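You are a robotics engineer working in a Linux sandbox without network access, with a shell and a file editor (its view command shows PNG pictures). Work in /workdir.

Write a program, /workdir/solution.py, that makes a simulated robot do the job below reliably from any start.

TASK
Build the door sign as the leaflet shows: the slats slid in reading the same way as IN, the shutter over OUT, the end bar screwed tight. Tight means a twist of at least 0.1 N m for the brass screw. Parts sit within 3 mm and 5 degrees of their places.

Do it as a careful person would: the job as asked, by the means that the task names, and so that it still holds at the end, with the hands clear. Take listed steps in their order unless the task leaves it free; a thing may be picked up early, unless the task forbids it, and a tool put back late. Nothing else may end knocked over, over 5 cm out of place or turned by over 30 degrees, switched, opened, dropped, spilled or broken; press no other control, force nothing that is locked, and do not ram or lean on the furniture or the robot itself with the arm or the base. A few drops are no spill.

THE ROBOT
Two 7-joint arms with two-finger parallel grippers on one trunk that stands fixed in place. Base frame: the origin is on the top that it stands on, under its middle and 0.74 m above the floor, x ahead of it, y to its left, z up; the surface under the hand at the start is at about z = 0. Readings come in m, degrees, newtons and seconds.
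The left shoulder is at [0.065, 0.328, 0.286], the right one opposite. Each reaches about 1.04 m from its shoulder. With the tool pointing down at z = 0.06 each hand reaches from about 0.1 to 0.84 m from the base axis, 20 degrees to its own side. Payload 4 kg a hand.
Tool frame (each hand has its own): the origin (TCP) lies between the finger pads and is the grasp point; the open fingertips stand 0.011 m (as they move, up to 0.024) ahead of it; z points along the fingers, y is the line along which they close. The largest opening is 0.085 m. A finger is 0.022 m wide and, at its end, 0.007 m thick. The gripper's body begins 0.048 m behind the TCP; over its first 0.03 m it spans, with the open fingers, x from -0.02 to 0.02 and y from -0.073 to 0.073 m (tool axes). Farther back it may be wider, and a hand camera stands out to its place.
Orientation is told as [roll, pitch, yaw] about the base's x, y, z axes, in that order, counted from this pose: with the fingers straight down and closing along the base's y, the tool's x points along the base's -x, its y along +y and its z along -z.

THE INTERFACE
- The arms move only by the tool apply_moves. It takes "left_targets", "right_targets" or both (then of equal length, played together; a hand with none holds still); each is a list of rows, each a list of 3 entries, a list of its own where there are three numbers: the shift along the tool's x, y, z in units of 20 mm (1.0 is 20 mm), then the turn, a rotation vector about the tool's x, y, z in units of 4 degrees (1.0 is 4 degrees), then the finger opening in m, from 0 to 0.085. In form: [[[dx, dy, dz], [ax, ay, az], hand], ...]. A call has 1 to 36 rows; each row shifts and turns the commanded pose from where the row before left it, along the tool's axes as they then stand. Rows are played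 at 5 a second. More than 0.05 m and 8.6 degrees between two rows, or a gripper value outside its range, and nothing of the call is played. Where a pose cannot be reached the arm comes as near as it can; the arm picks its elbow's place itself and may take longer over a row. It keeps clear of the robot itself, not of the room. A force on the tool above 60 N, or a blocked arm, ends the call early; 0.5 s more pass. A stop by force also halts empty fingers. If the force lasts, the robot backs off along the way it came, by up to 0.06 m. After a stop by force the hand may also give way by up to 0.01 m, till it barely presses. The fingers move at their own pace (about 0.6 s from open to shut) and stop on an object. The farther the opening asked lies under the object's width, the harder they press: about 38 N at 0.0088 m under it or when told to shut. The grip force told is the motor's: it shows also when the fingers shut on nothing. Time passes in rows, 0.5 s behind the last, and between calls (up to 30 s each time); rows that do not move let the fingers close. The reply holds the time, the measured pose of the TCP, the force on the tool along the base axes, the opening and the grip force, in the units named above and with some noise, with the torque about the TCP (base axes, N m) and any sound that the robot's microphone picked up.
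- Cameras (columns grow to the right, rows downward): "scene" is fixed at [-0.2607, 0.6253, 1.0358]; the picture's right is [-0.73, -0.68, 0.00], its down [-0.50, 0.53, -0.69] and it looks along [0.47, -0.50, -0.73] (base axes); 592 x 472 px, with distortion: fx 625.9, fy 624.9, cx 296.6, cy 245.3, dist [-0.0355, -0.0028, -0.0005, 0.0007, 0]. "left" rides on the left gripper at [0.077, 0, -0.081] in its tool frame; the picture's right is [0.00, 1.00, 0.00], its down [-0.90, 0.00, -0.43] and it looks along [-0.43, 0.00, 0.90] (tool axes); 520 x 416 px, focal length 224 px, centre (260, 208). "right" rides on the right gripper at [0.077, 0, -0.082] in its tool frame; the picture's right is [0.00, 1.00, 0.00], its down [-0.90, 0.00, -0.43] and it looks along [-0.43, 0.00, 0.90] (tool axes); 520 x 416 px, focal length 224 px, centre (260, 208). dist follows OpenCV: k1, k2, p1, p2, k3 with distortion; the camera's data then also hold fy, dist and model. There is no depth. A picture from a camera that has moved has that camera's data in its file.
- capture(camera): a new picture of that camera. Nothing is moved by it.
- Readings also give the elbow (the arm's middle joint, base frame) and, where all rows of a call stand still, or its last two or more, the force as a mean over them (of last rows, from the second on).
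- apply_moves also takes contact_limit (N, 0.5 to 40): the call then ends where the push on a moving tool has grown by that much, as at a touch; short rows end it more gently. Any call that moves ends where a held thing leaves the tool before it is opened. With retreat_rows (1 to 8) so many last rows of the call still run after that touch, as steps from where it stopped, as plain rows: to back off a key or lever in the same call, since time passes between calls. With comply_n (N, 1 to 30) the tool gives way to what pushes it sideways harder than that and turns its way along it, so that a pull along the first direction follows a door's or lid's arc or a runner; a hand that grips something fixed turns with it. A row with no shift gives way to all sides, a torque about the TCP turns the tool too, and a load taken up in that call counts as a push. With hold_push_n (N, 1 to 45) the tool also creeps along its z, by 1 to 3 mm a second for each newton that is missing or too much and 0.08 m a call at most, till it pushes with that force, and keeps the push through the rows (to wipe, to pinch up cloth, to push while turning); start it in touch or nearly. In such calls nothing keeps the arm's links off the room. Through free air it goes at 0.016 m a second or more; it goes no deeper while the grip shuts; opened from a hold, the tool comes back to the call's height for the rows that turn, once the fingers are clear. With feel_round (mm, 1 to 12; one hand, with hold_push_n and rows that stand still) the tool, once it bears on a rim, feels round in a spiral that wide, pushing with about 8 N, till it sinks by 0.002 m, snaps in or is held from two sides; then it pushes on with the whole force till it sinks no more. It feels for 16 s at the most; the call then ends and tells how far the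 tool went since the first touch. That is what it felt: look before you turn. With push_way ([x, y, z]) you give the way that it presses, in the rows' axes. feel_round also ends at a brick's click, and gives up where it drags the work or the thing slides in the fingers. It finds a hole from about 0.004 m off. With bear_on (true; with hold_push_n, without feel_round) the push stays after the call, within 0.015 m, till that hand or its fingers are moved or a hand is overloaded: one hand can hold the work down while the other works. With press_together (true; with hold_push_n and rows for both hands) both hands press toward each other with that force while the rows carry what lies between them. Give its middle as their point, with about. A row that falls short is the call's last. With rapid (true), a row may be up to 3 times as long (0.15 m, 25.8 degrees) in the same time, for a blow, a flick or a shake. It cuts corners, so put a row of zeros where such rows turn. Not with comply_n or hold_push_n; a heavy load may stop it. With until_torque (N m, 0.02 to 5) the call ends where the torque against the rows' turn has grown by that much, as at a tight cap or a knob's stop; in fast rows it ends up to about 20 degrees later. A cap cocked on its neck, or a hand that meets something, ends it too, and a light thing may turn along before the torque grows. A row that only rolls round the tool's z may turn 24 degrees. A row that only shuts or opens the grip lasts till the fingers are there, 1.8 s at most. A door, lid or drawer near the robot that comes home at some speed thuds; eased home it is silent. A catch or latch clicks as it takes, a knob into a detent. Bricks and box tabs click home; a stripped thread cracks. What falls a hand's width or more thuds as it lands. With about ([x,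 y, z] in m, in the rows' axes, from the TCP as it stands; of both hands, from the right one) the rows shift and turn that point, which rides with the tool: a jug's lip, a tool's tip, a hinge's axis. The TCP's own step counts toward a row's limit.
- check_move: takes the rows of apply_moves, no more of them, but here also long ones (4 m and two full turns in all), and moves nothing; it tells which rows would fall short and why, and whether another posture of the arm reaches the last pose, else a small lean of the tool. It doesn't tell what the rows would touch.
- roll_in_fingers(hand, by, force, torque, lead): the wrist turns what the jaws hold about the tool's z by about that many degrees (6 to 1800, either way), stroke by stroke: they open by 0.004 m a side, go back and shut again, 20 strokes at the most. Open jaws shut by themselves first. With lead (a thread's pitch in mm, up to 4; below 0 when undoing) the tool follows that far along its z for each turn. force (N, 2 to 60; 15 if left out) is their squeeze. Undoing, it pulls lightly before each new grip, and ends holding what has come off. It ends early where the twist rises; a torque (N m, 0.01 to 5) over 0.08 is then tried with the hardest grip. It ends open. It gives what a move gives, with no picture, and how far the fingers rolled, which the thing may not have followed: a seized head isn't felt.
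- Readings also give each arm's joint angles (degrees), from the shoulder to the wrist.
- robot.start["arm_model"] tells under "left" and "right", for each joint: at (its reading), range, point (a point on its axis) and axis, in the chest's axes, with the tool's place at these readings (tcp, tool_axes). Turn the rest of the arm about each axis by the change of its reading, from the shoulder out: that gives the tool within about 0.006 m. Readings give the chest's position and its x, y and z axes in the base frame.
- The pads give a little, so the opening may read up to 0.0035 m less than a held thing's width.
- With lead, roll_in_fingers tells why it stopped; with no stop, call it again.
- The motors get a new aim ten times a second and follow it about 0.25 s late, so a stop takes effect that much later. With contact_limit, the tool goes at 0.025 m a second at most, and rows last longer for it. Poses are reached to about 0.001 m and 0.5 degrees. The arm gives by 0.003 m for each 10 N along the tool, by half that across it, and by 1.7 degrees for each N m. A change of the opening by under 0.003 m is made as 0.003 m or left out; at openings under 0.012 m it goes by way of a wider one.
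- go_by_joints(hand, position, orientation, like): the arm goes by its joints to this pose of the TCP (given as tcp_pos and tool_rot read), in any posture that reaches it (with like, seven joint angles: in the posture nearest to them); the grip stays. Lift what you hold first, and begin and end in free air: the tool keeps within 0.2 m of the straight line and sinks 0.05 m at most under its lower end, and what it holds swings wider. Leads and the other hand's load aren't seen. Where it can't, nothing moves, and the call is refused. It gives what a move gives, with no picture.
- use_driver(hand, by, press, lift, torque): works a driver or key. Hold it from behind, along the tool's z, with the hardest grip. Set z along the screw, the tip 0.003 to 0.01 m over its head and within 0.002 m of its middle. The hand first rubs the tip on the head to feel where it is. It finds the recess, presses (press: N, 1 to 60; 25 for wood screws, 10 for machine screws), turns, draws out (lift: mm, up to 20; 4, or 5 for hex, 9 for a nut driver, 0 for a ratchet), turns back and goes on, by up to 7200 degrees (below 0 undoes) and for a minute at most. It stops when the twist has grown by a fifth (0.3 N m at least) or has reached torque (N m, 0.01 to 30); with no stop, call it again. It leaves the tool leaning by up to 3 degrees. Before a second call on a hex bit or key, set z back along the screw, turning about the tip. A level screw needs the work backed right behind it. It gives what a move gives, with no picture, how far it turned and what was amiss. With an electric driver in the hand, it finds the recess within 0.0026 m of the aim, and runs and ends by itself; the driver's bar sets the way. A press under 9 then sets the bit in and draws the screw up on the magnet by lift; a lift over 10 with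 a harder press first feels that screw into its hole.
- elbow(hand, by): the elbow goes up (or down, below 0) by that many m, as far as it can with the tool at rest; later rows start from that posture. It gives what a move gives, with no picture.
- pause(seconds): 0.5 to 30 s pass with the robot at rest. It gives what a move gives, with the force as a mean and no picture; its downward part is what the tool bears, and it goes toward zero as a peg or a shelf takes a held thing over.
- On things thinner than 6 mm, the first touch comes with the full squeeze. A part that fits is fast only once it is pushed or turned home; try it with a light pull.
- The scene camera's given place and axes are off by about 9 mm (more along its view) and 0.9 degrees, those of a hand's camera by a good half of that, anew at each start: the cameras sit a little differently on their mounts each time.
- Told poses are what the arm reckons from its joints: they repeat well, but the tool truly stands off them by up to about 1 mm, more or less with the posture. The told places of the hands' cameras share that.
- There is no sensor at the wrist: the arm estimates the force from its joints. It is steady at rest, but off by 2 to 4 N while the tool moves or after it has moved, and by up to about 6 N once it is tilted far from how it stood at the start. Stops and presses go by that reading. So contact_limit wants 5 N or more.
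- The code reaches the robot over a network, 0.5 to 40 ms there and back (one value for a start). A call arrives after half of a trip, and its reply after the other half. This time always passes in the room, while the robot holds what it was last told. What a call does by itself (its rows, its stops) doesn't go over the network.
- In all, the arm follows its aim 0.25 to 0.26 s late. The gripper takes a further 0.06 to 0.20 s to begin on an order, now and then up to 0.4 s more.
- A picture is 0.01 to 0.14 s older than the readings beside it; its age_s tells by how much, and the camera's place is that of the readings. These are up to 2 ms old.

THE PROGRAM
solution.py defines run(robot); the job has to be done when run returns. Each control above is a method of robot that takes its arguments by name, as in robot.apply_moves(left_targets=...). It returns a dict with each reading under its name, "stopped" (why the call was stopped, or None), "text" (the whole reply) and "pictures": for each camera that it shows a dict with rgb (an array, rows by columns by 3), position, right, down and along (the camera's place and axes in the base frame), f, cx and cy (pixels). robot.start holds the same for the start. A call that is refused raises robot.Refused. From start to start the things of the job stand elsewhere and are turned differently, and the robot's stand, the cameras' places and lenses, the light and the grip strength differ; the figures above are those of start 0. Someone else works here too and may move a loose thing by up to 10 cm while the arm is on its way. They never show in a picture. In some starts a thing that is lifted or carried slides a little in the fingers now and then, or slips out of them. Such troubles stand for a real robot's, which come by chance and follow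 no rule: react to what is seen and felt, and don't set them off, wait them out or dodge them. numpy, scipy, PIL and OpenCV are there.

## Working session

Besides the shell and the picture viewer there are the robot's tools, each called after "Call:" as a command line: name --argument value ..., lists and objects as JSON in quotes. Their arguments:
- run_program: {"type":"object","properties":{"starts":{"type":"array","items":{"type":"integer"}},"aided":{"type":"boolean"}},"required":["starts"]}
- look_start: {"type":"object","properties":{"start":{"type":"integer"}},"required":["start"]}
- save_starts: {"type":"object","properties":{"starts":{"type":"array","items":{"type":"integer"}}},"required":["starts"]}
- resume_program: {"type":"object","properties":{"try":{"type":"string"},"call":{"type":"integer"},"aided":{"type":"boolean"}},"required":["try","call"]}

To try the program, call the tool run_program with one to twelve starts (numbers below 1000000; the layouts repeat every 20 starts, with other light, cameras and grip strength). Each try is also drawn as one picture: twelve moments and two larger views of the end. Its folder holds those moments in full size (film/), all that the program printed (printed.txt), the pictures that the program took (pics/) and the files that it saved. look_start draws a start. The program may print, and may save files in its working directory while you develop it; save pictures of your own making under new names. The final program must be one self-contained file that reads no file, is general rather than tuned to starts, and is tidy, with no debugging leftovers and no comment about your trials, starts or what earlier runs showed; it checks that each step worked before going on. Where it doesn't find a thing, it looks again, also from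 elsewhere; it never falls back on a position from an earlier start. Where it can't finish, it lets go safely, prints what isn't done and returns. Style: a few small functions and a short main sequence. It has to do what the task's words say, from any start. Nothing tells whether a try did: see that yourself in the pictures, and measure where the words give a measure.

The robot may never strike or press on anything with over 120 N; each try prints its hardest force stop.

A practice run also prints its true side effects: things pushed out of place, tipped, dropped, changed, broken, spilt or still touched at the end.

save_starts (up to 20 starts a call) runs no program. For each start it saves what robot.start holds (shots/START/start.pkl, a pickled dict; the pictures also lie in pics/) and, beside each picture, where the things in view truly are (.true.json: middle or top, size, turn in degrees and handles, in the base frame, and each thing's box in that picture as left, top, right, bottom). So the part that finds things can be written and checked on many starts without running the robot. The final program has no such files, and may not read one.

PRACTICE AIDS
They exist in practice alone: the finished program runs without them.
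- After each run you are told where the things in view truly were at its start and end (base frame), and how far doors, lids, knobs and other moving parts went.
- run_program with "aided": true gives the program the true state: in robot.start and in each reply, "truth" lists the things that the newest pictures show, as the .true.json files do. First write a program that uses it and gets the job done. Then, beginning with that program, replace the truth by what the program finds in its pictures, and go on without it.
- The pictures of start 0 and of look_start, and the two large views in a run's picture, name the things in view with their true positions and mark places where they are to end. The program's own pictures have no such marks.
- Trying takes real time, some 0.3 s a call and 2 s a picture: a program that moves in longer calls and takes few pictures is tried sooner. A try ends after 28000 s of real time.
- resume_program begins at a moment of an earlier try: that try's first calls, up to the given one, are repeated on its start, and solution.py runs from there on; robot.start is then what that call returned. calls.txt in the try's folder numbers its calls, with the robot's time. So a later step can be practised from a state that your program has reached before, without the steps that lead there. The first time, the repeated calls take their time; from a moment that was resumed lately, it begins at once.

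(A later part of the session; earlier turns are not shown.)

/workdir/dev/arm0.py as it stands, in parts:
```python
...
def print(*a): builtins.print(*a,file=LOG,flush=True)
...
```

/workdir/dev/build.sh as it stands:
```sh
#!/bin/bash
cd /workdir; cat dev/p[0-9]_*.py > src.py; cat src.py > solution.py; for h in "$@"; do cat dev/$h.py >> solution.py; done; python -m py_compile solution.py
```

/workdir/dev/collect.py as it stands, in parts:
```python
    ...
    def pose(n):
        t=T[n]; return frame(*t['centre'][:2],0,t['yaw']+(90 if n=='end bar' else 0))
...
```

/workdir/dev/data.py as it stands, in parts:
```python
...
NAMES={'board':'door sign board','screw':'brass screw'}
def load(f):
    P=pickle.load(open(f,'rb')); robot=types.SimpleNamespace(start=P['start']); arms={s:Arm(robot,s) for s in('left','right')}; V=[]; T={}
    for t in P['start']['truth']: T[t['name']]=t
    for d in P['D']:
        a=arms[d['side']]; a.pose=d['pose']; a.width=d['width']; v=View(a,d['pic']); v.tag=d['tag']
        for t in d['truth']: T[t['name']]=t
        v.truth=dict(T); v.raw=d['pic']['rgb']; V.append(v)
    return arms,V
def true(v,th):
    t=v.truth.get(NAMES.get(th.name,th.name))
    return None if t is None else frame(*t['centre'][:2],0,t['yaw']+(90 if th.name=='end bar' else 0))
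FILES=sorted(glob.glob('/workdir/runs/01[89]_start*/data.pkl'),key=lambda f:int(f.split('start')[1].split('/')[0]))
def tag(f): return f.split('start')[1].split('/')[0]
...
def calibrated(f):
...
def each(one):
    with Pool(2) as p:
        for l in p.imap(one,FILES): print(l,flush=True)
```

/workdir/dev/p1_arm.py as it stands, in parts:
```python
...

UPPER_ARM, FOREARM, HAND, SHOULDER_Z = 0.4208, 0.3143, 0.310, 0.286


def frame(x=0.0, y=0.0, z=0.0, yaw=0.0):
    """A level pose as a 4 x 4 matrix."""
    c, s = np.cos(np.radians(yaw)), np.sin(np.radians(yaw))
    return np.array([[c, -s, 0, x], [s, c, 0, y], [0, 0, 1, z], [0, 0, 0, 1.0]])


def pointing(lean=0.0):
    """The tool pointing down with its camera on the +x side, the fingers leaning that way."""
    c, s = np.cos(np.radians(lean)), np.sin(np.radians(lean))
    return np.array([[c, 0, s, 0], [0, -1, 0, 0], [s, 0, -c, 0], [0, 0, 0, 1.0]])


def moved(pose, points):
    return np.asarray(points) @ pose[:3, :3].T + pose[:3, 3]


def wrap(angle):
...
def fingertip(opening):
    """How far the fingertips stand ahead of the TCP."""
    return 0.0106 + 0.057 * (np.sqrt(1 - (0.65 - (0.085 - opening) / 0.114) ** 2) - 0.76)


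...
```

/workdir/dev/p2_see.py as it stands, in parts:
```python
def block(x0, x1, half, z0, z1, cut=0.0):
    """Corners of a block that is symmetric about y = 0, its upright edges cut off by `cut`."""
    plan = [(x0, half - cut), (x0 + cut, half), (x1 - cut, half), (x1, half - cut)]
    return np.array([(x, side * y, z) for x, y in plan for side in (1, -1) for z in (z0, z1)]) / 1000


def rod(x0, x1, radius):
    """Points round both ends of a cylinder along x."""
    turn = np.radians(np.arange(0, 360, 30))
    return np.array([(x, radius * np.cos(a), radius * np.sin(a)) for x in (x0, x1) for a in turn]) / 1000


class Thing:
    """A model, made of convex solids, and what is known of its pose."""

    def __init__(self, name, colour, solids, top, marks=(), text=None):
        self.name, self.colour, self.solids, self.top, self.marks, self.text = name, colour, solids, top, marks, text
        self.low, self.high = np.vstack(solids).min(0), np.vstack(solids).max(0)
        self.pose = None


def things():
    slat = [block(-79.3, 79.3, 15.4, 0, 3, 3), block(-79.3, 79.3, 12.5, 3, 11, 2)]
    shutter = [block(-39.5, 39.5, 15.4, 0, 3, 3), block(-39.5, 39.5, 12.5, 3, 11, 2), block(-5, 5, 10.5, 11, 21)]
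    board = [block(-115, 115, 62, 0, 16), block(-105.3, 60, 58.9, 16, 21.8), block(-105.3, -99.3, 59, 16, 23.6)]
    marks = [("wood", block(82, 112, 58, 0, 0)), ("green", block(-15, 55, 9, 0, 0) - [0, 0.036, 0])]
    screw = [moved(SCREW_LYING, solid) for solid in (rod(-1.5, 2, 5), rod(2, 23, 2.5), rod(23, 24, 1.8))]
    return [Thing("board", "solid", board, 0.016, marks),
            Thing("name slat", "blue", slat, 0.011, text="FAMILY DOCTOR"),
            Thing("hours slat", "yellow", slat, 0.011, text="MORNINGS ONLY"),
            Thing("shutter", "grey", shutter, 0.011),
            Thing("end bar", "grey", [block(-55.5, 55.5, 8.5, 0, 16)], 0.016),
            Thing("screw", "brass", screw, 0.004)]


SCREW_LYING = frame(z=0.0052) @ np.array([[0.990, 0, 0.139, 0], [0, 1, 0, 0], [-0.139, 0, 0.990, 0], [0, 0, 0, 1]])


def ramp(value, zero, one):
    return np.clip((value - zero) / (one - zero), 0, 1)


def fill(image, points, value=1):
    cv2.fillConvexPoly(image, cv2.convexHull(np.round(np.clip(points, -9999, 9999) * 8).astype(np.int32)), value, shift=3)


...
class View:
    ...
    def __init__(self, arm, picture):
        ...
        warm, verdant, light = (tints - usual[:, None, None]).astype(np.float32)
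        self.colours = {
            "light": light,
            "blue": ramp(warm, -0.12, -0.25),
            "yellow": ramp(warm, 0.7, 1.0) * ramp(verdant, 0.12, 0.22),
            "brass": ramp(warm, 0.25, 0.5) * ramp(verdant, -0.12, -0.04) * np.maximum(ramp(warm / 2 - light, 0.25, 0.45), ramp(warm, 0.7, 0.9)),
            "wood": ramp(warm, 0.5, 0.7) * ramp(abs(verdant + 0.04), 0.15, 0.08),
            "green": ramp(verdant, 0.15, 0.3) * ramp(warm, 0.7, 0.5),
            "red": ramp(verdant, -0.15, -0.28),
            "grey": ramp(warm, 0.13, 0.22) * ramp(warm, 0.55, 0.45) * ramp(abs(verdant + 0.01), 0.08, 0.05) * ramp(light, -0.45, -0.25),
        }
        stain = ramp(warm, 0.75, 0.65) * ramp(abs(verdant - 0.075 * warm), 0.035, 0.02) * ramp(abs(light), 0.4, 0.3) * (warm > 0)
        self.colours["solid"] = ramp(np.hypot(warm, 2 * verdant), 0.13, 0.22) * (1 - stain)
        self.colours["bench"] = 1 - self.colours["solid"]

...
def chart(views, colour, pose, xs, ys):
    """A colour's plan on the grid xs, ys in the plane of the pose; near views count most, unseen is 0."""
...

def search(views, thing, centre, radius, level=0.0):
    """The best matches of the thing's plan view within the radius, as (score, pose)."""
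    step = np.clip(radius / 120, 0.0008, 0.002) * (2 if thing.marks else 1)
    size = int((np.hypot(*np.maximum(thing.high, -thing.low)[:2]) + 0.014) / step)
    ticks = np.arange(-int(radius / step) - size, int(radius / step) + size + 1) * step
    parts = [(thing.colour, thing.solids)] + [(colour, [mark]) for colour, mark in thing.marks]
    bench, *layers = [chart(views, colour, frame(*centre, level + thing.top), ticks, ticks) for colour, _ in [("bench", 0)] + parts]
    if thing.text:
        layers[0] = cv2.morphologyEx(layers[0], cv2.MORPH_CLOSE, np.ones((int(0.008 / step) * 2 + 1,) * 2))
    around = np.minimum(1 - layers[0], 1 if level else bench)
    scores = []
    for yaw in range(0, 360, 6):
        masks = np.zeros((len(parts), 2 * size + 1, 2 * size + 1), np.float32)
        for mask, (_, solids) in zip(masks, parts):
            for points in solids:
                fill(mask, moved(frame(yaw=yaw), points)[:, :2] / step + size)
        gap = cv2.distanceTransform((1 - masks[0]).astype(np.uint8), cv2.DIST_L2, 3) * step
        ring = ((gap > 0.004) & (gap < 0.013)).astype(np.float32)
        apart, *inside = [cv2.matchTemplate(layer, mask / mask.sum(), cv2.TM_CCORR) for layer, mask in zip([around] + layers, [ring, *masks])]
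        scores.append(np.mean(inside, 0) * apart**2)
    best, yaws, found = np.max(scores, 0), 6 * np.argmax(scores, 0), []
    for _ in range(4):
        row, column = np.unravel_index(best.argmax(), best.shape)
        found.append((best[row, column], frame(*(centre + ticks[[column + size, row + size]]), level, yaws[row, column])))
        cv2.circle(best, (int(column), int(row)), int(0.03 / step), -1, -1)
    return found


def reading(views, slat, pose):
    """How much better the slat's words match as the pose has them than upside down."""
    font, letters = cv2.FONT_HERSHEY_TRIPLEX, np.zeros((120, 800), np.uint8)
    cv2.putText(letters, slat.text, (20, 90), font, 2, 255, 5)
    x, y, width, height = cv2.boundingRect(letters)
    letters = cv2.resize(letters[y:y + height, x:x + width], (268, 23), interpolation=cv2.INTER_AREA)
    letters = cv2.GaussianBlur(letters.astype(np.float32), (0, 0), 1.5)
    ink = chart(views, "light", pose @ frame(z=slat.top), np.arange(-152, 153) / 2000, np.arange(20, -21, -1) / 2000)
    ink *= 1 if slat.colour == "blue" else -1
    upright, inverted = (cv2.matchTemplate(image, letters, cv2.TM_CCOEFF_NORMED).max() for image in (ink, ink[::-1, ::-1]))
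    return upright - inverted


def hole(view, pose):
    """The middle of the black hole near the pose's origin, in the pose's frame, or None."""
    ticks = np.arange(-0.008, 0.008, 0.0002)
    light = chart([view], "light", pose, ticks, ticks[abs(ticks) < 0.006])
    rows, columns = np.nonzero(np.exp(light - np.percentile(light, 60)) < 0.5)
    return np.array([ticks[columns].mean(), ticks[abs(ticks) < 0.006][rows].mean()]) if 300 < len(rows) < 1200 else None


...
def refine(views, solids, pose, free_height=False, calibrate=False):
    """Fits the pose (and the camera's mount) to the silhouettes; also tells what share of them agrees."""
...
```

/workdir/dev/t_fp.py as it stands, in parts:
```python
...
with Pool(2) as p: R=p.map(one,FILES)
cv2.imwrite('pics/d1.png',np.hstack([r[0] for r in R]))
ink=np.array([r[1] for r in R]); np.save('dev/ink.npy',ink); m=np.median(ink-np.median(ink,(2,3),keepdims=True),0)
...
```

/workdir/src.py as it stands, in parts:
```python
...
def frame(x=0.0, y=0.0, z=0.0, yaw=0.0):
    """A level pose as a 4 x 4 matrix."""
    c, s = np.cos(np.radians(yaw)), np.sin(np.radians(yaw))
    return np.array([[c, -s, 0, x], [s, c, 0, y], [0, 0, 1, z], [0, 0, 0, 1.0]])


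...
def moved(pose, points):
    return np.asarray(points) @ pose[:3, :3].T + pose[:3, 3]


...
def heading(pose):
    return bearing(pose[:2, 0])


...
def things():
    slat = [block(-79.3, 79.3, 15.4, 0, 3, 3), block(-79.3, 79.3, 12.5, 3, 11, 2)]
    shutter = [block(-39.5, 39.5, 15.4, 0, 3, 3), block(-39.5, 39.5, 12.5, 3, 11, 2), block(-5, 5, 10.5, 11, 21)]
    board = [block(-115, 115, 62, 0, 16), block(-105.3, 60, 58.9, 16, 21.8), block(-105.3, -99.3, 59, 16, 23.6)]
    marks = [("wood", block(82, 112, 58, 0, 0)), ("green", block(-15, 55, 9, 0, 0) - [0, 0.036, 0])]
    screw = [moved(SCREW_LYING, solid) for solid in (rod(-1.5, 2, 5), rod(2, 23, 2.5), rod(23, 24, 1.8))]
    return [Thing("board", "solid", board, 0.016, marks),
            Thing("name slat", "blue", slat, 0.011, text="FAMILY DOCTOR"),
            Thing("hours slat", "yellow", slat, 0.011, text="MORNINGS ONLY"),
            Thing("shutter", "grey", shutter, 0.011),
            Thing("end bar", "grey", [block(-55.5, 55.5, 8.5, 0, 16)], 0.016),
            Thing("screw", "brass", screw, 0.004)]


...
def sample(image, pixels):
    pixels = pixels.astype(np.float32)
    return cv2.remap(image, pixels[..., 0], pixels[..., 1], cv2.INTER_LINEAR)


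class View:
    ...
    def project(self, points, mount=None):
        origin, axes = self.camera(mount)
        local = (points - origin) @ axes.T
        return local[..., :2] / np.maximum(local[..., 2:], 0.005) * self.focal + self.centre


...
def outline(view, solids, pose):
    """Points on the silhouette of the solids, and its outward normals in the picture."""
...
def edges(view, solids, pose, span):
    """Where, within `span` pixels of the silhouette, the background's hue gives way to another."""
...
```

```bash
cd /workdir; cat > dev/mk_ink.py <<'E'
import sys; sys.path.insert(0,'/workdir/dev')
from data import *
ink=np.load('dev/ink.npy')
for k,sg in ((0,1),(1,-1)):
    ims=[]
    ref=None
    for im in ink[:,k]:
        im=sg*np.exp(im); im=im-cv2.morphologyEx(im,cv2.MORPH_OPEN,np.ones((33,33)))
        im=im/cv2.blur(im[12:37].mean(0,keepdims=True),(61,1)).clip(im[12:37].mean()*.6)
        if ref is None: ref=im[12:37,24:296]
        r=cv2.matchTemplate(im.astype('f4'),ref.astype('f4'),cv2.TM_CCOEFF_NORMED); y,x=np.unravel_index(r.argmax(),r.shape); ims.append(im[y:y+24,x:x+272])
    m=cv2.resize(np.mean(ims,0),(68,4),interpolation=cv2.INTER_AREA); m=np.clip(np.round((m-m.min())/(np.percentile(m,97)-m.min())*9),0,9).astype(int)
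    print(tuple(''.join(map(str,r)) for r in m))
E
python dev/mk_ink.py > dev/ink.txt; cat dev/ink.txt; python - <<'E'
t=[eval(l) for l in open('dev/ink.txt')]
s=open('dev/p2_see.py').read()
def lit(name,rows): 
    pad=' '*(len(name)+4); return name+' = ('+(',\n'+pad).join('"%s"'%r for r in rows)+')\n'
s=s.replace('text="FAMILY DOCTOR"','text=FAMILY_DOCTOR').replace('text="MORNINGS ONLY"','text=MORNINGS_ONLY')
s=s.replace('SCREW_LYING = ','# The ink of the slats\' words, in cells of 2 x 3 mm.\n'+lit('FAMILY_DOCTOR',t[0])+lit('MORNINGS_ONLY',t[1])+'SCREW_LYING = ')
a=s.index("    font, letters ="); b=s.index("    upright, inverted")
s=s[:a]+'''    letters = cv2.resize(np.float32([list(row) for row in slat.text]), (272, 24))
    ink = chart(views, "light", pose @ frame(z=slat.top), np.arange(-148, 149) / 2000, np.arange(16, -17, -1) / 2000)
    ink = (cv2.GaussianBlur(ink, (0, 0), 1.5) - cv2.blur(ink, (41, 65))) * (1 if slat.colour == "blue" else -1)
'''+s[b:]
open('dev/p2_see.py','w').write(s)
E
dev/build.sh
cat > dev/t_read.py <<'E'
import sys; sys.path.insert(0,'/workdir/dev')
from data import *
def one(f):
    arms,V=calibrated(f); S=[v for v in V if v.tag in('survey','door sign board')]; out=[]; TH=things()
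    for th in TH[1:3]:
        out.append('R%.2f'%reading(S,th,true(S[5],th)@frame(.002,.001,0,1))+''.join(',%.2f'%reading([v],th,true(v,th)) for v in V if v.tag==th.name))
    for th in TH[3:]:
      for v in V:
        if v.tag==NAMES.get(th.name,th.name):
            T=true(v,th); c=search([v],th,v.tool[:2,3],.12); p,sh=refine([v],th.solids,c[0][1])
            o='%s %.2f/%.2f s%.2f'%(th.name[:2],c[0][0],c[1][0],sh)
            if th.name=='end bar':
                h=hole(v,p@frame(z=.016)); 
                if h is not None: p=p@frame(h[0])
                else: o+=' NOHOLE'
            if th.name=='screw': o+='/%.2f'%refine([v],th.solids,c[0][1]@frame(.022,yaw=180))[1]; p=p@frame(.011)
            d=np.linalg.inv(v.tool)[:2,:3]@(p-T)[:3,3]*1e3; out.append(o+' %+.1f,%+.1f'%tuple(d))
    return tag(f)+' '+' | '.join(out)
each(one)
E
timeout 550 python dev/t_read.py
```

```text
('48754146203640155246355203762440146553034453025443356654353431575630', '49733257512673367157256100496510057159483039486001117713840274683970', '49853556732457456157256101179200057149483029585001007712840274697930', '59613512654424246256256344268300157464145355136444127720353441683683')
('26720352133331253321441132532530321332412434100343411530333521276254', '16972793471175282471476241841684326710216842004920681685334911049671', '14597483560066295840424851841417926702742479105920592418934910107921', '15354373153352272362420441742511622643735445111543632411634733516931')
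0 R0.65,0.64,0.63 | R0.56,0.58,0.54 | sh 0.94/0.47 s0.80 -0.1,+0.7 | sh 0.59/0.36 s0.88 +0.1,+0.9 | en 0.96/0.62 s0.93 +0.5,+1.2 | en 0.93/0.61 s0.89 +0.8,+1.4 | sc 0.85/0.45 s1.00/0.57 -0.8,+1.1 | sc 0.85/0.45 s0.97/0.44 -0.6,+1.1
1 R0.60,0.62,0.59 | R0.63,0.57,0.54 | sh 0.56/0.43 s0.79 +0.3,-0.3 | sh 0.37/0.36 s0.72 +0.6,+0.0 | en 0.92/0.60 s0.94 +0.9,-0.0 | en 0.84/0.56 s0.90 +1.1,-0.0 | sc 0.93/0.51 s0.93/0.73 +0.0,+0.4 | sc 0.94/0.47 s0.97/0.67 +0.4,+0.1
2 R0.59,0.65,0.63 | R0.50,0.60,0.58 | sh 0.92/0.66 s0.82 +0.3,+0.1 | sh 0.64/0.61 s0.21 -16.8,-125.8 | en 0.94/0.60 s0.94 +0.6,-0.2 | en 0.83/0.55 s0.88 +0.9,+0.0 | sc 0.95/0.47 s0.96/0.59 -0.6,-0.0 | sc 0.95/0.43 s0.97/0.44 +0.1,-0.0
3 R0.58,0.65,0.60 | R0.57,0.57,0.51 | sh 0.81/0.46 s0.78 +0.2,-0.4 | sh 0.45/0.27 s0.76 +1.0,-0.3 | en 0.89/0.58 s0.92 +2.0,-0.9 | en 0.74/0.50 s0.86 +2.7,-1.0 | sc 0.93/0.53 s0.97/0.65 +1.1,-0.4 | sc 0.76/0.42 s0.98/0.56 -0.5,-15.1
4 R0.62,0.67,0.63 | R0.60,0.60,0.55 | sh 0.95/0.68 s0.78 +0.2,+0.2 | sh 0.61/0.49 s0.84 +1.8,+0.4 | en 0.90/0.59 s0.93 +1.6,-0.4 | en 0.82/0.56 s0.86 +1.8,-0.2 | sc 0.91/0.46 s0.96/0.67 +1.1,+0.1 | sc 0.83/0.31 s1.00/0.61 +1.4,+0.4
5 R0.54,0.65,0.66 | R0.56,0.59,0.58 | sh 0.67/0.37 s0.86 -0.3,+0.2 | sh 0.55/0.31 s0.77 -0.1,+0.3 | en 0.95/0.61 s0.92 +0.7,+0.6 | en 0.86/0.55 s0.90 +1.0,+0.9 | sc 0.85/0.49 s1.00/0.60 +0.1,+0.1 | sc 0.91/0.46 s0.94/0.56 -0.2,-0.1
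7 R0.69,0.64,0.61 | R0.58,0.61,0.55 | sh 0.95/0.47 s0.96 +0.5,+1.4 | sh 0.58/0.38 s0.86 +0.6,+1.3 | en 0.90/0.59 s0.93 +0.6,+0.6 | en 0.83/0.56 s0.89 +1.0,+0.6 | sc 0.91/0.49 s1.00/0.83 +0.6,-0.0 | sc 0.84/0.46 s1.00/0.72 +0.9,+0.1
8 R0.60,0.64,0.61 | R0.56,0.59,0.58 | sh 0.91/0.46 s0.82 -0.8,-0.3 | sh 0.54/0.34 s0.96 +0.7,-0.3 | en 0.96/0.62 s0.94 -0.2,+0.2 | en 0.79/0.51 s0.89 +0.3,-0.0 | sc 0.79/0.46 s0.97/0.70 +0.2,+0.6 | sc 0.73/0.44 s0.98/0.69 +0.4,+0.1
9 R0.66,0.63,0.51 | R0.57,0.59,0.55 | sh 0.92/0.46 s0.93 -1.3,+0.4 | sh 0.68/0.40 s0.87 +0.2,+0.1 | en 0.95/0.61 s0.93 +0.3,+0.1 | en 0.91/0.59 s0.90 +1.5,+0.3 | sc 0.90/0.52 s1.00/0.67 -0.0,+0.3 | sc 0.94/0.51 s0.97/0.61 -0.1,+0.4
11 R0.63,0.64,0.61 | R0.59,0.58,0.52 | sh 0.94/0.46 s0.84 +1.3,-0.9 | sh 0.50/0.33 s0.86 +1.9,-0.8 | en 0.93/0.60 s0.92 +0.3,-1.2 | en 0.85/0.55 s0.87 +0.8,-1.1 | sc 0.95/0.45 s1.00/0.77 +0.0,+0.9 | sc 0.85/0.43 s1.00/0.72 -0.4,+0.5
13 R0.49,0.68,0.67 | R0.45,0.59,0.53 | sh 0.91/0.45 s0.89 -0.0,-0.3 | sh 0.61/0.38 s0.86 +1.5,-0.7 | en 0.74/0.57 s0.88 +1.1,-0.7 | en 0.72/0.48 s0.85 +2.1,-1.0 | sc 0.77/0.35 s0.92/0.58 -0.8,-0.2 | sc 0.79/0.40 s0.94/0.44 +0.3,-0.6
15 R0.59,0.62,0.59 | R0.56,0.59,0.56 | sh 0.90/0.44 s0.94 +0.1,+0.2 | sh 0.66/0.40 s0.88 +0.3,+0.2 | en 0.94/0.60 s0.94 -0.2,+0.2 | en 0.91/0.59 s0.91 -0.1,+0.5 | sc 0.91/0.47 s0.96/0.57 -0.9,-0.1 | sc 0.90/0.46 s0.94/0.50 -0.1,-0.1
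16 R0.51,0.65,0.03 | R0.63,0.56,0.53 | sh 0.94/0.47 s0.91 -0.2,+0.4 | sh 0.51/0.33 s0.85 +0.3,+0.5 | en 0.93/0.60 s0.92 +0.3,+0.3 | en 0.84/0.54 s0.89 +0.3,+0.1 | sc 0.94/0.47 s0.94/0.69 -0.3,-0.1 | sc 0.83/0.44 s0.98/0.68 +0.1,-0.0
17 R0.55,0.69,0.67 | R0.49,0.61,0.60 | sh 0.88/0.45 s0.87 -0.3,+0.6 | sh 0.54/0.36 s0.81 +0.4,+0.2 | en 0.96/0.62 s0.92 -0.8,+0.4 | en 0.78/0.53 s0.90 -0.3,+0.5 | sc 0.90/0.47 s1.00/0.72 -0.0,+0.3 | sc 0.86/0.46 s1.00/0.67 -0.0,+0.4
18 R0.46,0.67,0.65 | R0.57,0.61,0.58 | sh 0.86/0.50 s0.84 -0.2,+0.6 | sh 0.60/0.41 s0.79 +0.6,+0.5 | en 0.97/0.63 s0.94 +1.0,+0.1 | en 0.83/0.57 s0.88 +0.9,-0.4 | sc 0.89/0.44 s0.89/0.71 -0.2,+2.1 | sc 0.86/0.47 s0.97/0.65 +0.1,+1.1
```

```bash
cd /workdir; cat > dev/t_hole.py <<'E'
import sys; sys.path.insert(0,'/workdir/dev')
from data import *
def one(f):
    arms,V=calibrated(f); th=things()[4]; ims=[]
    for v in V:
        if v.tag=='end bar':
            T=true(v,th); T=frame(*T[:2,3],.016,heading(T)+(180 if T[:2,0]@v.tool[:2,0]<0 else 0))
            for x0 in (.0555,0,-.0555):
                t=np.arange(-48,48)/4000; g=moved(T,np.stack([*np.meshgrid(x0-t,t),np.zeros((96,96))],-1).transpose(1,0,2))
                im=sample(v.raw,v.project(g))[...,::-1].copy(); im[48,::4]=(0,0,255)
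                if x0==0: cv2.circle(im,(48,48),12,(0,255,0),1)
                ims.append(im)
    cv2.putText(ims[0],tag(f),(2,12),0,.45,(0,0,255),1)
    return np.vstack(ims)
with Pool(2) as p: R=p.map(one,FILES)
cv2.imwrite('pics/d1.png',np.hstack(R))
E
python dev/t_hole.py
```

```text
(no output)
```

View /workdir/pics/d1.png

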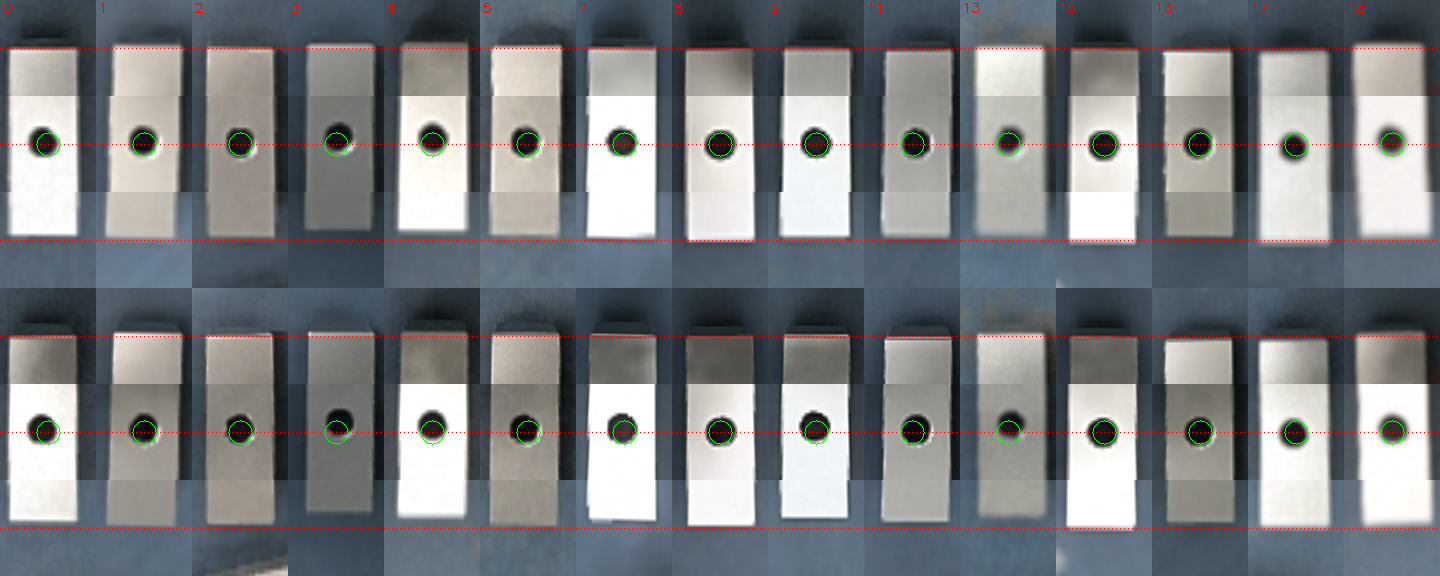

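```bash
cd /workdir; cat > dev/t_dim.py <<'E'
import sys; sys.path.insert(0,'/workdir/dev')
from data import *
print({k for f in FILES for d in pickle.load(open(f,'rb'))['D'] for k in d['pic']}, {round(d['pic']['f'],1) for f in FILES for d in pickle.load(open(f,'rb'))['D']})
print([ (t['name'],t.get('size'),t['centre'][2]) for t in pickle.load(open(FILES[0],'rb'))['start']['truth'][:7]])
def one(f):
    arms,V=calibrated(f); B=things()[0]; out=[]
    for s,a in arms.items():
        W=[v for v in V if v.arm is a and v.tag in('survey','door sign board')]
        if len(W)<5: continue
        p,sh=refine(W,B.solids,true(W[-1],B)); F=[edges(v,B.solids,p,2) for v in W]
        def mis(c):
            r=[]
            for v,(pts,nr,seen,_) in zip(W,F):
                q=pts.copy(); body=q[:,2]<.0161
                q[body,0]*=1+c[10]/115; q[body,1]*=1+c[11]/62; q[body,2]*=1+c[12]/16; q[~body,2]+=c[13]/1000
                r.append((v.project(moved(p@frame(c[0]/1e3,c[1]/1e3,0,c[2]),q),a.mount+np.r_[c[3:6]/1e3,np.radians(c[6:9])])*nr).sum(1)+c[9]-seen)
            return np.concatenate(r+[c*.03])
        r=least_squares(mis,np.zeros(14),loss='cauchy',f_scale=.4); c=r.x
        up=(c[3:6]@W[0].axes)[2]
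        out.append(np.r_[up,c[9:],np.median(abs(r.fun))])
    return out
with Pool(2) as p: R=np.array(sum(p.map(one,FILES),[]))
np.set_printoptions(precision=2); print('up bias dL dW dTop dRail res'); print(np.median(R,0)); print(R.std(0))
E
python dev/t_dim.py
```

```text
{'down', 'right', 'f', 'along', 'position', 'cx', 'rgb', 'age_s', 'cy'} {224.2}
[('door sign board', [0.23, 0.124, 0.024], 0.012), ('name slat', [0.159, 0.031, 0.011], 0.006), ('hours slat', [0.159, 0.031, 0.011], 0.006), ('shutter', [0.079, 0.031, 0.021], 0.011), ('end bar', [0.017, 0.112, 0.016], 0.008), ('brass screw', [0.011, 0.011, 0.026], 0.004), ('screw holder', [0.04, 0.04, 0.017], 0.009)]
up bias dL dW dTop dRail res
[-3.65  0.4  -1.21 -0.56 -2.94 -3.22  0.27]
[2.18 0.54 0.81 0.67 1.99 2.09 0.04]
```

```bash
cd /workdir; sed -i 's/block(-55.5, 55.5, 8.5, 0, 16)/block(-55.8, 55.8, 8.5, 0, 16)/' dev/p2_see.py; dev/build.sh; cat > dev/t_var.py <<'E'
import sys; sys.path.insert(0,'/workdir/dev')
from data import *
import src
def mk(mode):
  def edges(view, solids, pose, span):
    points, normals = outline(view, solids, pose)
    pixels = view.project(moved(pose, points))
    steps = np.arange(-span - 2, span + 2.1, 0.25)
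    probes = pixels[:, None] + steps[:, None] * normals[:, None]
    strip = sample(view.rgb, probes) + 8
    behind = strip[:, -6:].mean(1, keepdims=True)
    unlike = np.linalg.norm(np.cross(strip, behind), axis=2) / np.linalg.norm(behind, axis=2) / np.sqrt(np.linalg.norm(strip, axis=2))
    fall = unlike[:, :-8] - unlike[:, 8:]; ok=fall.max(1)>.25
    if span<=2:
        if mode=='B': fall=np.linalg.norm(strip[:,:-8]-strip[:,8:],axis=2)
        if mode=='C': u=unlike*np.sqrt(np.linalg.norm(strip, axis=2)); fall=u[:,:-8]-u[:,8:]
        if mode=='D': fall=np.maximum(fall,0)*np.linalg.norm(strip[:,:-8]-strip[:,8:],axis=2)
    peak = fall.argmax(1)
    visible = sample(view.clear, probes).min(1) > 0.9
    good = visible & ok & (peak > 0) & (peak < fall.shape[1] - 1)
    return points[good], normals[good], ((pixels * normals).sum(1) + steps[4:-4][peak])[good], visible.sum()
  return edges
def one(f):
    arms,V=calibrated(f); TH=things(); B=TH[0]; out={}
    for mode in 'ABCD':
      for sol,nm in ((B.solids,'all'),):
        src.edges=mk(mode)
        for s,a in arms.items():
            W=[v for v in V if v.arm is a and v.tag in('survey','door sign board')]
            if len(W)<5: continue
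            p,sh=refine(W,sol,true(W[-1],B),calibrate=True); d=np.linalg.inv(true(W[-1],B))@p
            res=[];cl=[]
            for v in W[3:]:
                pts,nr,seen,_=src.edges(v,sol,p,2); res+=list(seen-(v.project(moved(p,pts))*nr).sum(1)); cl+=list(np.where(pts[:,2]<.001,0,np.where(pts[:,2]<.0161,1,2)))
            res=np.array(res); cl=np.array(cl)
            row=[d[0,3]*1e3,d[1,3]*1e3,heading(d)]+[np.median(res[cl==k]) if (cl==k).any() else np.nan for k in range(3)]+[np.median(abs(res-np.median(res))),np.nan,np.nan,np.nan]
            for v in V:
                if v.arm is a and v.tag=='end bar' and v.tool[2,3]<.07:
                    T=true(v,TH[4]); T=frame(*T[:2,3],.016,heading(T)+(180 if T[:2,0]@v.tool[:2,0]<0 else 0)); e=[]
                    for x0 in(.0558,-.0558):
                        t=np.arange(-50,51)/1e4; pr=np.exp(chart([v],'light',T,x0+t,np.arange(-5,6)/1e3).mean(0)); e.append(t[5:-5][abs(pr[10:]-pr[:-10]).argmax()]*1e3)
                    row[-3:]=[e[0],e[1],hole(v,T)[0]*1e3]
            out.setdefault(mode+nm,[]).append(row)
    return out
with Pool(2) as p: R=p.map(one,FILES)
np.set_printoptions(precision=2); print('bx by yaw | res bottom top rail mad | near far hole')
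for k in R[0]:
    a=np.array(sum((r[k] for r in R),[])); print(k,np.nanmean(a,0),'\n    ',np.nanstd(a,0))
E
python dev/t_var.py
```

```text
bx by yaw | res bottom top rail mad | near far hole
Aall [ 0.12 -0.04  0.02 -0.07 -0.16  0.22  0.29  0.05  1.96  0.97] 
     [0.64 0.48 0.41 0.28 0.26 0.33 0.09 0.71 1.03 0.76]
Ball [ 0.12 -0.02 -0.   -0.58 -0.19  0.02  0.27  0.17  1.23  0.72] 
     [0.61 0.47 0.38 0.74 0.2  0.18 0.07 0.58 0.8  0.65]
Call [ 0.06 -0.02  0.04 -0.36 -0.33 -0.04  0.27 -0.05  1.87  0.89] 
     [0.64 0.5  0.41 0.47 0.23 0.29 0.06 0.66 1.06 0.74]
Dall [ 0.11 -0.04  0.03 -0.32 -0.21  0.11  0.27  0.17  1.53  0.84] 
     [0.6  0.5  0.39 0.35 0.13 0.22 0.06 0.63 0.79 0.65]
```

```bash
cd /workdir; python - <<'E'
s=open('dev/p2_see.py').read()
s=s.replace('''    peak = fall.argmax(1)
''','''    peak = (fall * np.linalg.norm(strip[:, :-8] - strip[:, 8:], axis=2) if span < 3 else fall).argmax(1)
''')
open('dev/p2_see.py','w').write(s)
E
dev/build.sh; cat > dev/t_dim.py <<'E'
import sys; sys.path.insert(0,'/workdir/dev')
from data import *
def one(f):
    arms,V=calibrated(f); B=things()[0]; out=[]
    for s,a in arms.items():
        W=[v for v in V if v.arm is a and v.tag in('survey','door sign board')]
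        if len(W)<5: continue
        p,sh=refine(W,B.solids,true(W[-1],B),calibrate=True); F=[edges(v,B.solids,p,2) for v in W]; o=[]
        for free in ([],[10],[11],[12],[13],[12,13],[14]):
          def mis(c):
            r=[]
            for v,(pts,nr,seen,_) in zip(W,F):
                q=pts.copy(); body=q[:,2]<.0161
                q[body,2]*=1+c[12]/16; q[~body,2]+=c[13]/1000
                u=v.project(moved(p@frame(c[0]/1e3,c[1]/1e3,0,c[2]),q),a.mount+np.r_[c[3:6]/1e3,np.radians(c[6:9])])-v.centre
                u=u*(1+c[10]/100+c[11]/100*(u**2).sum(1,keepdims=True)/224**2)+v.centre
                g=(u*nr).sum(1)+c[9]-seen+c[14]*(q[:,2]<.001); r.append(g)
            return np.concatenate(r+[c*[.03 if i<10 or i in free else 1000 for i in range(15)]])
          r=least_squares(mis,np.zeros(15),loss='cauchy',f_scale=.4); c=r.x
          o.append(np.r_[(c[3:6]@W[0].axes)[2],c[9:],np.median(abs(r.fun)),r.cost])
        out.append(o)
    return out
with Pool(2) as p: R=np.array(sum(p.map(one,FILES),[]))
np.set_printoptions(precision=2); print('up bias f k1 dTop dRail bottombias res cost'); print(np.median(R,0)); print(R.std(0))
E
python dev/t_dim.py
```

```text
up bias f k1 dTop dRail bottombias res cost
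[[ -0.    -0.16   0.     0.    -0.     0.    -0.     0.32 104.52]
 [  0.42  -0.19   0.3    0.    -0.     0.    -0.     0.32  99.61]
 [  0.2   -0.16   0.     0.21  -0.     0.    -0.     0.32 101.31]
 [ -0.37  -0.14   0.     0.    -0.54  -0.    -0.     0.29  99.05]
 [  0.05  -0.19   0.     0.    -0.     0.43  -0.     0.31  99.16]
 [ -1.14  -0.04   0.     0.    -1.38  -1.2   -0.     0.29  97.64]
 [  0.38   0.17  -0.     0.    -0.     0.    -0.62   0.3   98.1 ]]
[[ 0.07  0.13  0.    0.    0.    0.    0.    0.06 17.32]
 [ 0.48  0.15  0.33  0.    0.    0.    0.    0.06 17.77]
 [ 0.26  0.14  0.    0.3   0.    0.    0.    0.06 17.69]
 [ 0.3   0.12  0.    0.    0.42  0.    0.    0.05 15.52]
 [ 0.21  0.13  0.    0.    0.    0.37  0.    0.05 15.62]
 [ 1.85  0.21  0.    0.    2.09  1.84  0.    0.05 15.3 ]
 [ 0.34  0.14  0.    0.    0.    0.    0.35  0.06 16.87]]
```

```bash
cd /workdir
python - <<'E'
s=open('dev/p2_see.py').read()
a=s.index("class Thing:"); b=s.index("# The ink of")
c=s.index("def ramp(")
ink=s[b:s.index("SCREW_LYING = ")]
s=s[:a]+ink+'''SCREW_LYING = frame(z=0.0052) @ pitch(8)


class Thing:
    """A model made of convex solids, the ways to hold it, and what is known of its pose."""

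    def __init__(self, name, colour, solids, top, width, tips, marks=(), text=None):
        self.name, self.colour, self.solids, self.top, self.marks, self.text = name, colour, solids, top, marks, text
        self.low, self.high = np.vstack(solids).min(0), np.vstack(solids).max(0)
        self.width = width
        self.grips = self.upright_grips = [frame(z=tips + fingertip(width), yaw=yaw) @ pointing() for yaw in (0, 180)]
        self.pose, self.fitted = None, False

    def box(self, margin=0.0):
        low, high = self.low * 1000 - margin * 1000, self.high * 1000 + margin * 1000
        return block(low[0], high[0], high[1], 0, self.high[2] * 1000)

    def rim(self):
        """Points round its plan, about 2 cm apart."""
        xs, ys = (np.linspace(self.low[i], self.high[i], int((self.high[i] - self.low[i]) / 0.02) + 2) for i in (0, 1))
        return np.array([(x, y, 0) for x in xs for y in ys if x in xs[[0, -1]] or y in ys[[0, -1]]])

    def distance(self, points):
        local = moved(np.linalg.inv(self.pose), points)[..., :2]
        return np.linalg.norm(local - np.clip(local, self.low[:2], self.high[:2]), axis=-1)


def things():
    slat = [block(-79.3, 79.3, 15.4, 0, 3, 3), block(-79.3, 79.3, 12.5, 3, 11, 2)]
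    shutter = [block(-39.5, 39.5, 15.4, 0, 3, 3), block(-39.5, 39.5, 12.5, 3, 11, 2), block(-5, 5, 10.5, 11, 21)]
    board = [block(-115, 115, 62, 0, 16), block(-105.3, 60, 58.9, 16, 21.8), block(-105.3, -99.3, 59, 16, 23.6)]
    marks = [("wood", block(82, 112, 58, 0, 0)), ("green", block(-15, 55, 9, 0, 0) - [0, TRACK, 0])]
    rods = [moved(SCREW_LYING, solid) for solid in (rod(-1.5, 2, 5), rod(2, 23, 2.5), rod(23, 24, 1.8))]
    screw = Thing("screw", "brass", rods, 0.004, 0.0104, 0.002)
    screw.grips = [frame(z=0.001) @ pointing(50) @ frame(0.011, 0, -fingertip(screw.width))]
    return [Thing("board", "solid", board, 0.016, 0.0463, 0.0172, marks),
            Thing("name slat", "blue", slat, 0.011, 0.025, 0.0042, text=FAMILY_DOCTOR),
            Thing("hours slat", "yellow", slat, 0.011, 0.025, 0.0042, text=MORNINGS_ONLY),
            Thing("end bar", "grey", [block(-55.8, 55.8, 8.5, 0, 16)], 0.016, 0.017, 0.012),
            Thing("shutter", "grey", shutter, 0.011, 0.025, 0.0042),
            screw]


'''+s[c:]
s=s.replace('''        self.colours["solid"] = ramp(np.hypot(warm, 2 * verdant), 0.13, 0.22) * (1 - stain)
''','''        self.colours["plain"] = ramp(np.hypot(warm, 2 * verdant), 0.22, 0.13)
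        self.colours["solid"] = (1 - self.colours["plain"]) * (1 - stain)
''')
s=s.replace('''def search(views, thing, centre, radius, level=0.0):
    """The best matches of the thing's plan view within the radius, as (score, pose)."""''','''def search(views, thing, centre, radius, level=0.0, others=()):
    """The best matches of the thing's plan view within the radius and off the other things, as (score, pose)."""''')
s=s.replace('''    around = np.minimum(1 - layers[0], 1 if level else bench)
''','''    around = np.minimum(1 - layers[0], 1 if level else bench)
    for other in others:
        for layer, value in ((layers[0], 0), (around, 0.8)):
            fill(layer, (moved(other.pose, other.box(0.004))[:, :2] - centre - ticks[0]) / step, value)
''')
s=s.replace('''            "red": ramp(verdant, -0.15, -0.28),
''','')
s+='''

def creep(before, after, thing, held):
    """By how many pixels the held thing's ends and middle have shifted between two pictures."""
    shifts = []
    for x in np.linspace(thing.low[0], thing.high[0], 4):
        strips = []
        for view, reach in ((before, 10), (after, 18)):
            spot = before.project(moved(before.tool @ held, [[x, -thing.width / 3, thing.top], [x, thing.width / 3, thing.top]]))
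            pixels = np.linspace(*spot, 12)[None] + np.arange(-reach, reach, 0.25)[:, None, None] * [0, 1]
            strip = sample(np.log(view.rgb + 8), pixels)
            strips.append(np.sqrt(np.linalg.norm(strip[4:] - strip[:-4], axis=2) + 0.02) * (sample(before.clear, pixels)[4:] > -1))
        match = cv2.matchTemplate(strips[1], strips[0], cv2.TM_CCOEFF_NORMED)[:, 0]
        shifts.append((match.argmax() / 4 - 8, match.max()))
    return np.array(shifts)
'''
open('dev/p2_see.py','w').write(s)
s=open('dev/p1_arm.py').read()
s=s.replace('''SHOULDER_Z = 0.4208, 0.3143, 0.310, 0.286
''','''SHOULDER_Z = 0.4208, 0.3143, 0.310, 0.286

# The board's frame: x runs as the words read, from the closed end to the mouth; z = 0 is the bench.
TRACK, FACE, CLOSED_END, MOUTH, HOLE, BAR_TOP = 0.03575, 0.016, -0.0993, 0.060, 0.070, 0.026


class Unfinished(Exception):
    """The job cannot go on."""
''')
a=s.index("def pointing("); b=s.index("def moved(")
s=s[:a]+'''def pitch(angle):
    """A turn about y that dips the x axis."""
    c, s = np.cos(np.radians(angle)), np.sin(np.radians(angle))
    return np.array([[c, 0, s, 0], [0, 1, 0, 0], [-s, 0, c, 0], [0, 0, 0, 1.0]])


def pointing(lean=0.0):
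    """The tool pointing down with its camera on the +x side, the fingers leaning that way."""
    return pitch(-lean) @ np.diag([1.0, -1.0, -1.0, 1.0])


'''+s[b:]
s=s.replace('''def moved(pose, points):
    return np.asarray(points) @ pose[:3, :3].T + pose[:3, 3]
''','''def moved(pose, points):
    """The points carried by a pose, or by each of a stack of poses."""
    return np.asarray(points) @ pose[..., :3, :3].swapaxes(-1, -2) + (pose[:, None, :3, 3] if pose.ndim > 2 else pose[:3, 3])
''')
open('dev/p1_arm.py','w').write(s)
E
cat > dev/p3_bench.py <<'E'


# Balls (x, y, z, radius) in the tool's frame that stand for the camera, the knuckles, the body and the wrist.
HAND_SHAPE = np.array([(0.077, 0.03, -0.085, 0.025), (0.077, -0.03, -0.085, 0.025), (0, 0.025, -0.02, 0.016), (0, -0.025, -0.02, 0.016),
                       (0, 0.04, -0.055, 0.025), (0, -0.04, -0.055, 0.025), (0, 0, -0.11, 0.045), (0, 0, -0.2, 0.045), (0, 0, -0.31, 0.06)])
LANE = np.array([(x, y, 0) for x in np.arange(0.125, 0.24, 0.018) for y in np.arange(-0.02, 0.06, 0.018)])


class Bench:
    """Where the bench is free, and where something low or tall stands on it."""

    STEP = 0.004

    def __init__(self, views, things, arms):
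        self.things, self.pillars = things, np.array([arm.base for arm in arms] + [(0, 0)])
        self.corner, ticks = things[0].pose[:2, 3] - 0.7, np.arange(0, 1.4, self.STEP)
        taken, odd = (chart(views, colour, frame(*self.corner, 0.008), ticks, ticks) < 0.65 for colour in ("bench", "plain"))
        taken, odd = taken.astype(np.uint8), odd.astype(np.uint8)
        for thing in things:
            for layer in (taken, odd) if thing.pose is not None else ():
                fill(layer, self.cells(moved(thing.pose, thing.box(0.012))), 0)
        tall = cv2.morphologyEx(odd, cv2.MORPH_OPEN, cv2.getStructuringElement(cv2.MORPH_ELLIPSE, (17, 17)))
        _, labels, stats, _ = cv2.connectedComponentsWithStats(taken | tall)
        taken = (taken | tall) * (stats[labels, cv2.CC_STAT_AREA] > 16)
        self.low, self.tall = ((cv2.distanceTransform(1 - layer, cv2.DIST_L2, 5) - cv2.distanceTransform(layer, cv2.DIST_L2, 5)) * self.STEP
                               for layer in (taken, tall))

    def cells(self, points):
        return (points[..., :2] - self.corner) / self.STEP

    def room(self, points, *ignored):
        """How far rows of points are from anything on the bench."""
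        gaps = [thing.distance(points) for thing in self.things if thing.pose is not None and not thing.fitted and thing not in ignored]
        return np.min(gaps + [sample(self.low, self.cells(points))], 0)

    def headroom(self, points):
        """How far rows of points are from tall things, which mostly lean away, and from the robot's pillars."""
        pillars = np.linalg.norm(points[..., None, :2] - self.pillars, axis=-1).min(-1) - 0.05
        return np.minimum(sample(self.tall, self.cells(points)) + 0.3 * points[..., 2], pillars)

    def effort(self, arm, tool, thing):
        """How awkward it is to hold the thing with the tool at this pose: below 1 it is easy."""
        strain = arm.strain(tool, frame(z=0.06) @ tool)
        if np.isinf(strain):
            return strain
        tips = [(x, side * (thing.width / 2 + 0.009), 0.016, 0.005) for x in (-0.006, 0.006) for side in (1, -1)]
        balls = np.vstack([HAND_SHAPE, tips])
        points = moved(tool, balls[None, :, :3])
        low = np.where(points[..., 2] - balls[:, 3] < 0.02, self.room(points, thing), 1)
        return strain + 100 * max(0.0, 0.008 - (np.minimum(self.headroom(points), low) - balls[:, 3]).min())

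    def spots(self, thing):
        """Poses where the thing could lie with room round it, nearest first."""
        board, ticks = self.things[0], np.arange(-0.39, 0.4, 0.03)
        poses = np.array([frame(*board.pose[:2, 3] + (x, y), 0, yaw) for x in ticks for y in ticks for yaw in range(0, 360, 30)])
        room = self.room(moved(poses, thing.rim()), thing).min(1)
        lane = np.linalg.norm(poses[:, None, :2, 3] - moved(board.pose, LANE)[:, :2], axis=-1).min(1) * (1 if thing.top > 0.012 else np.inf)
        rank = np.linalg.norm(poses[:, :2, 3] - thing.pose[:2, 3], axis=1) - 5 * np.minimum(room, 0.05) - 3 * np.minimum(lane, 0.08)
        return [poses[i] for i in np.argsort(rank) if room[i] > 0.02]

    def board_moves(self, arms):
        """Shifts and turns of the board, the best first, after which slats can be slid in and an arm reaches everything."""
        board, ticks = self.things[0], np.arange(-0.24, 0.25, 0.02)
        moves = np.array([(x, y, 0, turn) for x in ticks for y in ticks for turn in range(-180, 180, 15)])
        cost = np.hypot(np.linalg.norm(moves[:, :2], axis=1), moves[:, 3] / 600)
        cost += 0.05 * (cost > 0.001)
        allowed = np.minimum(self.room(moved(board.pose, board.rim()[None]), board), 0.012)
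        for share in np.linspace(0.1, 1, 10):
            poses = board.pose @ np.array([frame(*move * share) for move in moves])
            cost += 20 * np.maximum(allowed - self.room(moved(poses, board.rim()), board), 0).max(1)
        flat = [thing for thing in self.things if thing.high[2] < 0.013]
        cost += 100 * np.maximum(0.01 - self.room(moved(poses, LANE), board, *flat).min(1), 0)
        work = moved(poses, [(x, y, 0.1) for x, y in ((-0.01, -TRACK), (HOLE, 0), (0.15, TRACK), (0.21, 0), (0.21, TRACK))])
        cost += 20 * np.maximum(0.1 - self.headroom(work).min(1), 0)
        reach = [abs(np.linalg.norm(work[..., :2] - arm.base, axis=-1) - 0.475).max(1) for arm in arms]
        cost += 20 * np.maximum(np.min(reach, 0) - 0.195, 0)
        return moves[np.argsort(cost)], np.sort(cost)
E
dev/build.sh
cat > dev/t_bench.py <<'E'
import sys; sys.path.insert(0,'/workdir/dev')
from data import *
def one(f):
    arms,V=calibrated(f); S=[v for v in V if v.tag in('survey','door sign board')]; TH=things(); A=list(arms.values())
    for th in TH: th.pose=true(S[5],th)
    t0=time.time(); b=Bench(S,TH,A); mv,c=b.board_moves(A)
    im=np.where(b.tall[...,None]<0,(60,60,60),np.where(b.low[...,None]<0,(0,0,200),(220,200,180))).astype('u1')
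    def poly(p,pts,col): cv2.polylines(im,[cv2.convexHull(b.cells(moved(p,pts)).round().astype('i4'))],True,col,1)
    for th in TH: poly(th.pose,th.box(),(0,0,0))
    P=TH[0].pose@frame(*mv[0]); poly(P,TH[0].box(),(0,160,0)); poly(P,LANE,(255,0,0))
    for p in b.pillars: cv2.circle(im,tuple(int(x) for x in b.cells(p)),12,(0,255,255),1)
    im=cv2.flip(im.transpose(1,0,2).copy(),-1)[30:260,20:330].copy(); cv2.putText(im,'%s %.2f %s'%(tag(f),c[0],np.round(mv[0][[0,1,3]]*[100,100,1]).astype(int)),(2,14),0,.5,(0,255,0),1)
    print(tag(f),time.time()-t0)
    return im
with Pool(2) as p: R=p.map(one,FILES)
cv2.imwrite('pics/d1.png',np.vstack([np.hstack(R[i:i+5]) for i in (0,5,10)]))
E
rm pics/d1.png; python dev/t_bench.py 2>&1 | tail -4
```

```text
13 4.495381116867065
15 3.873016834259033
16 3.8012442588806152
17 3.7308266162872314
```

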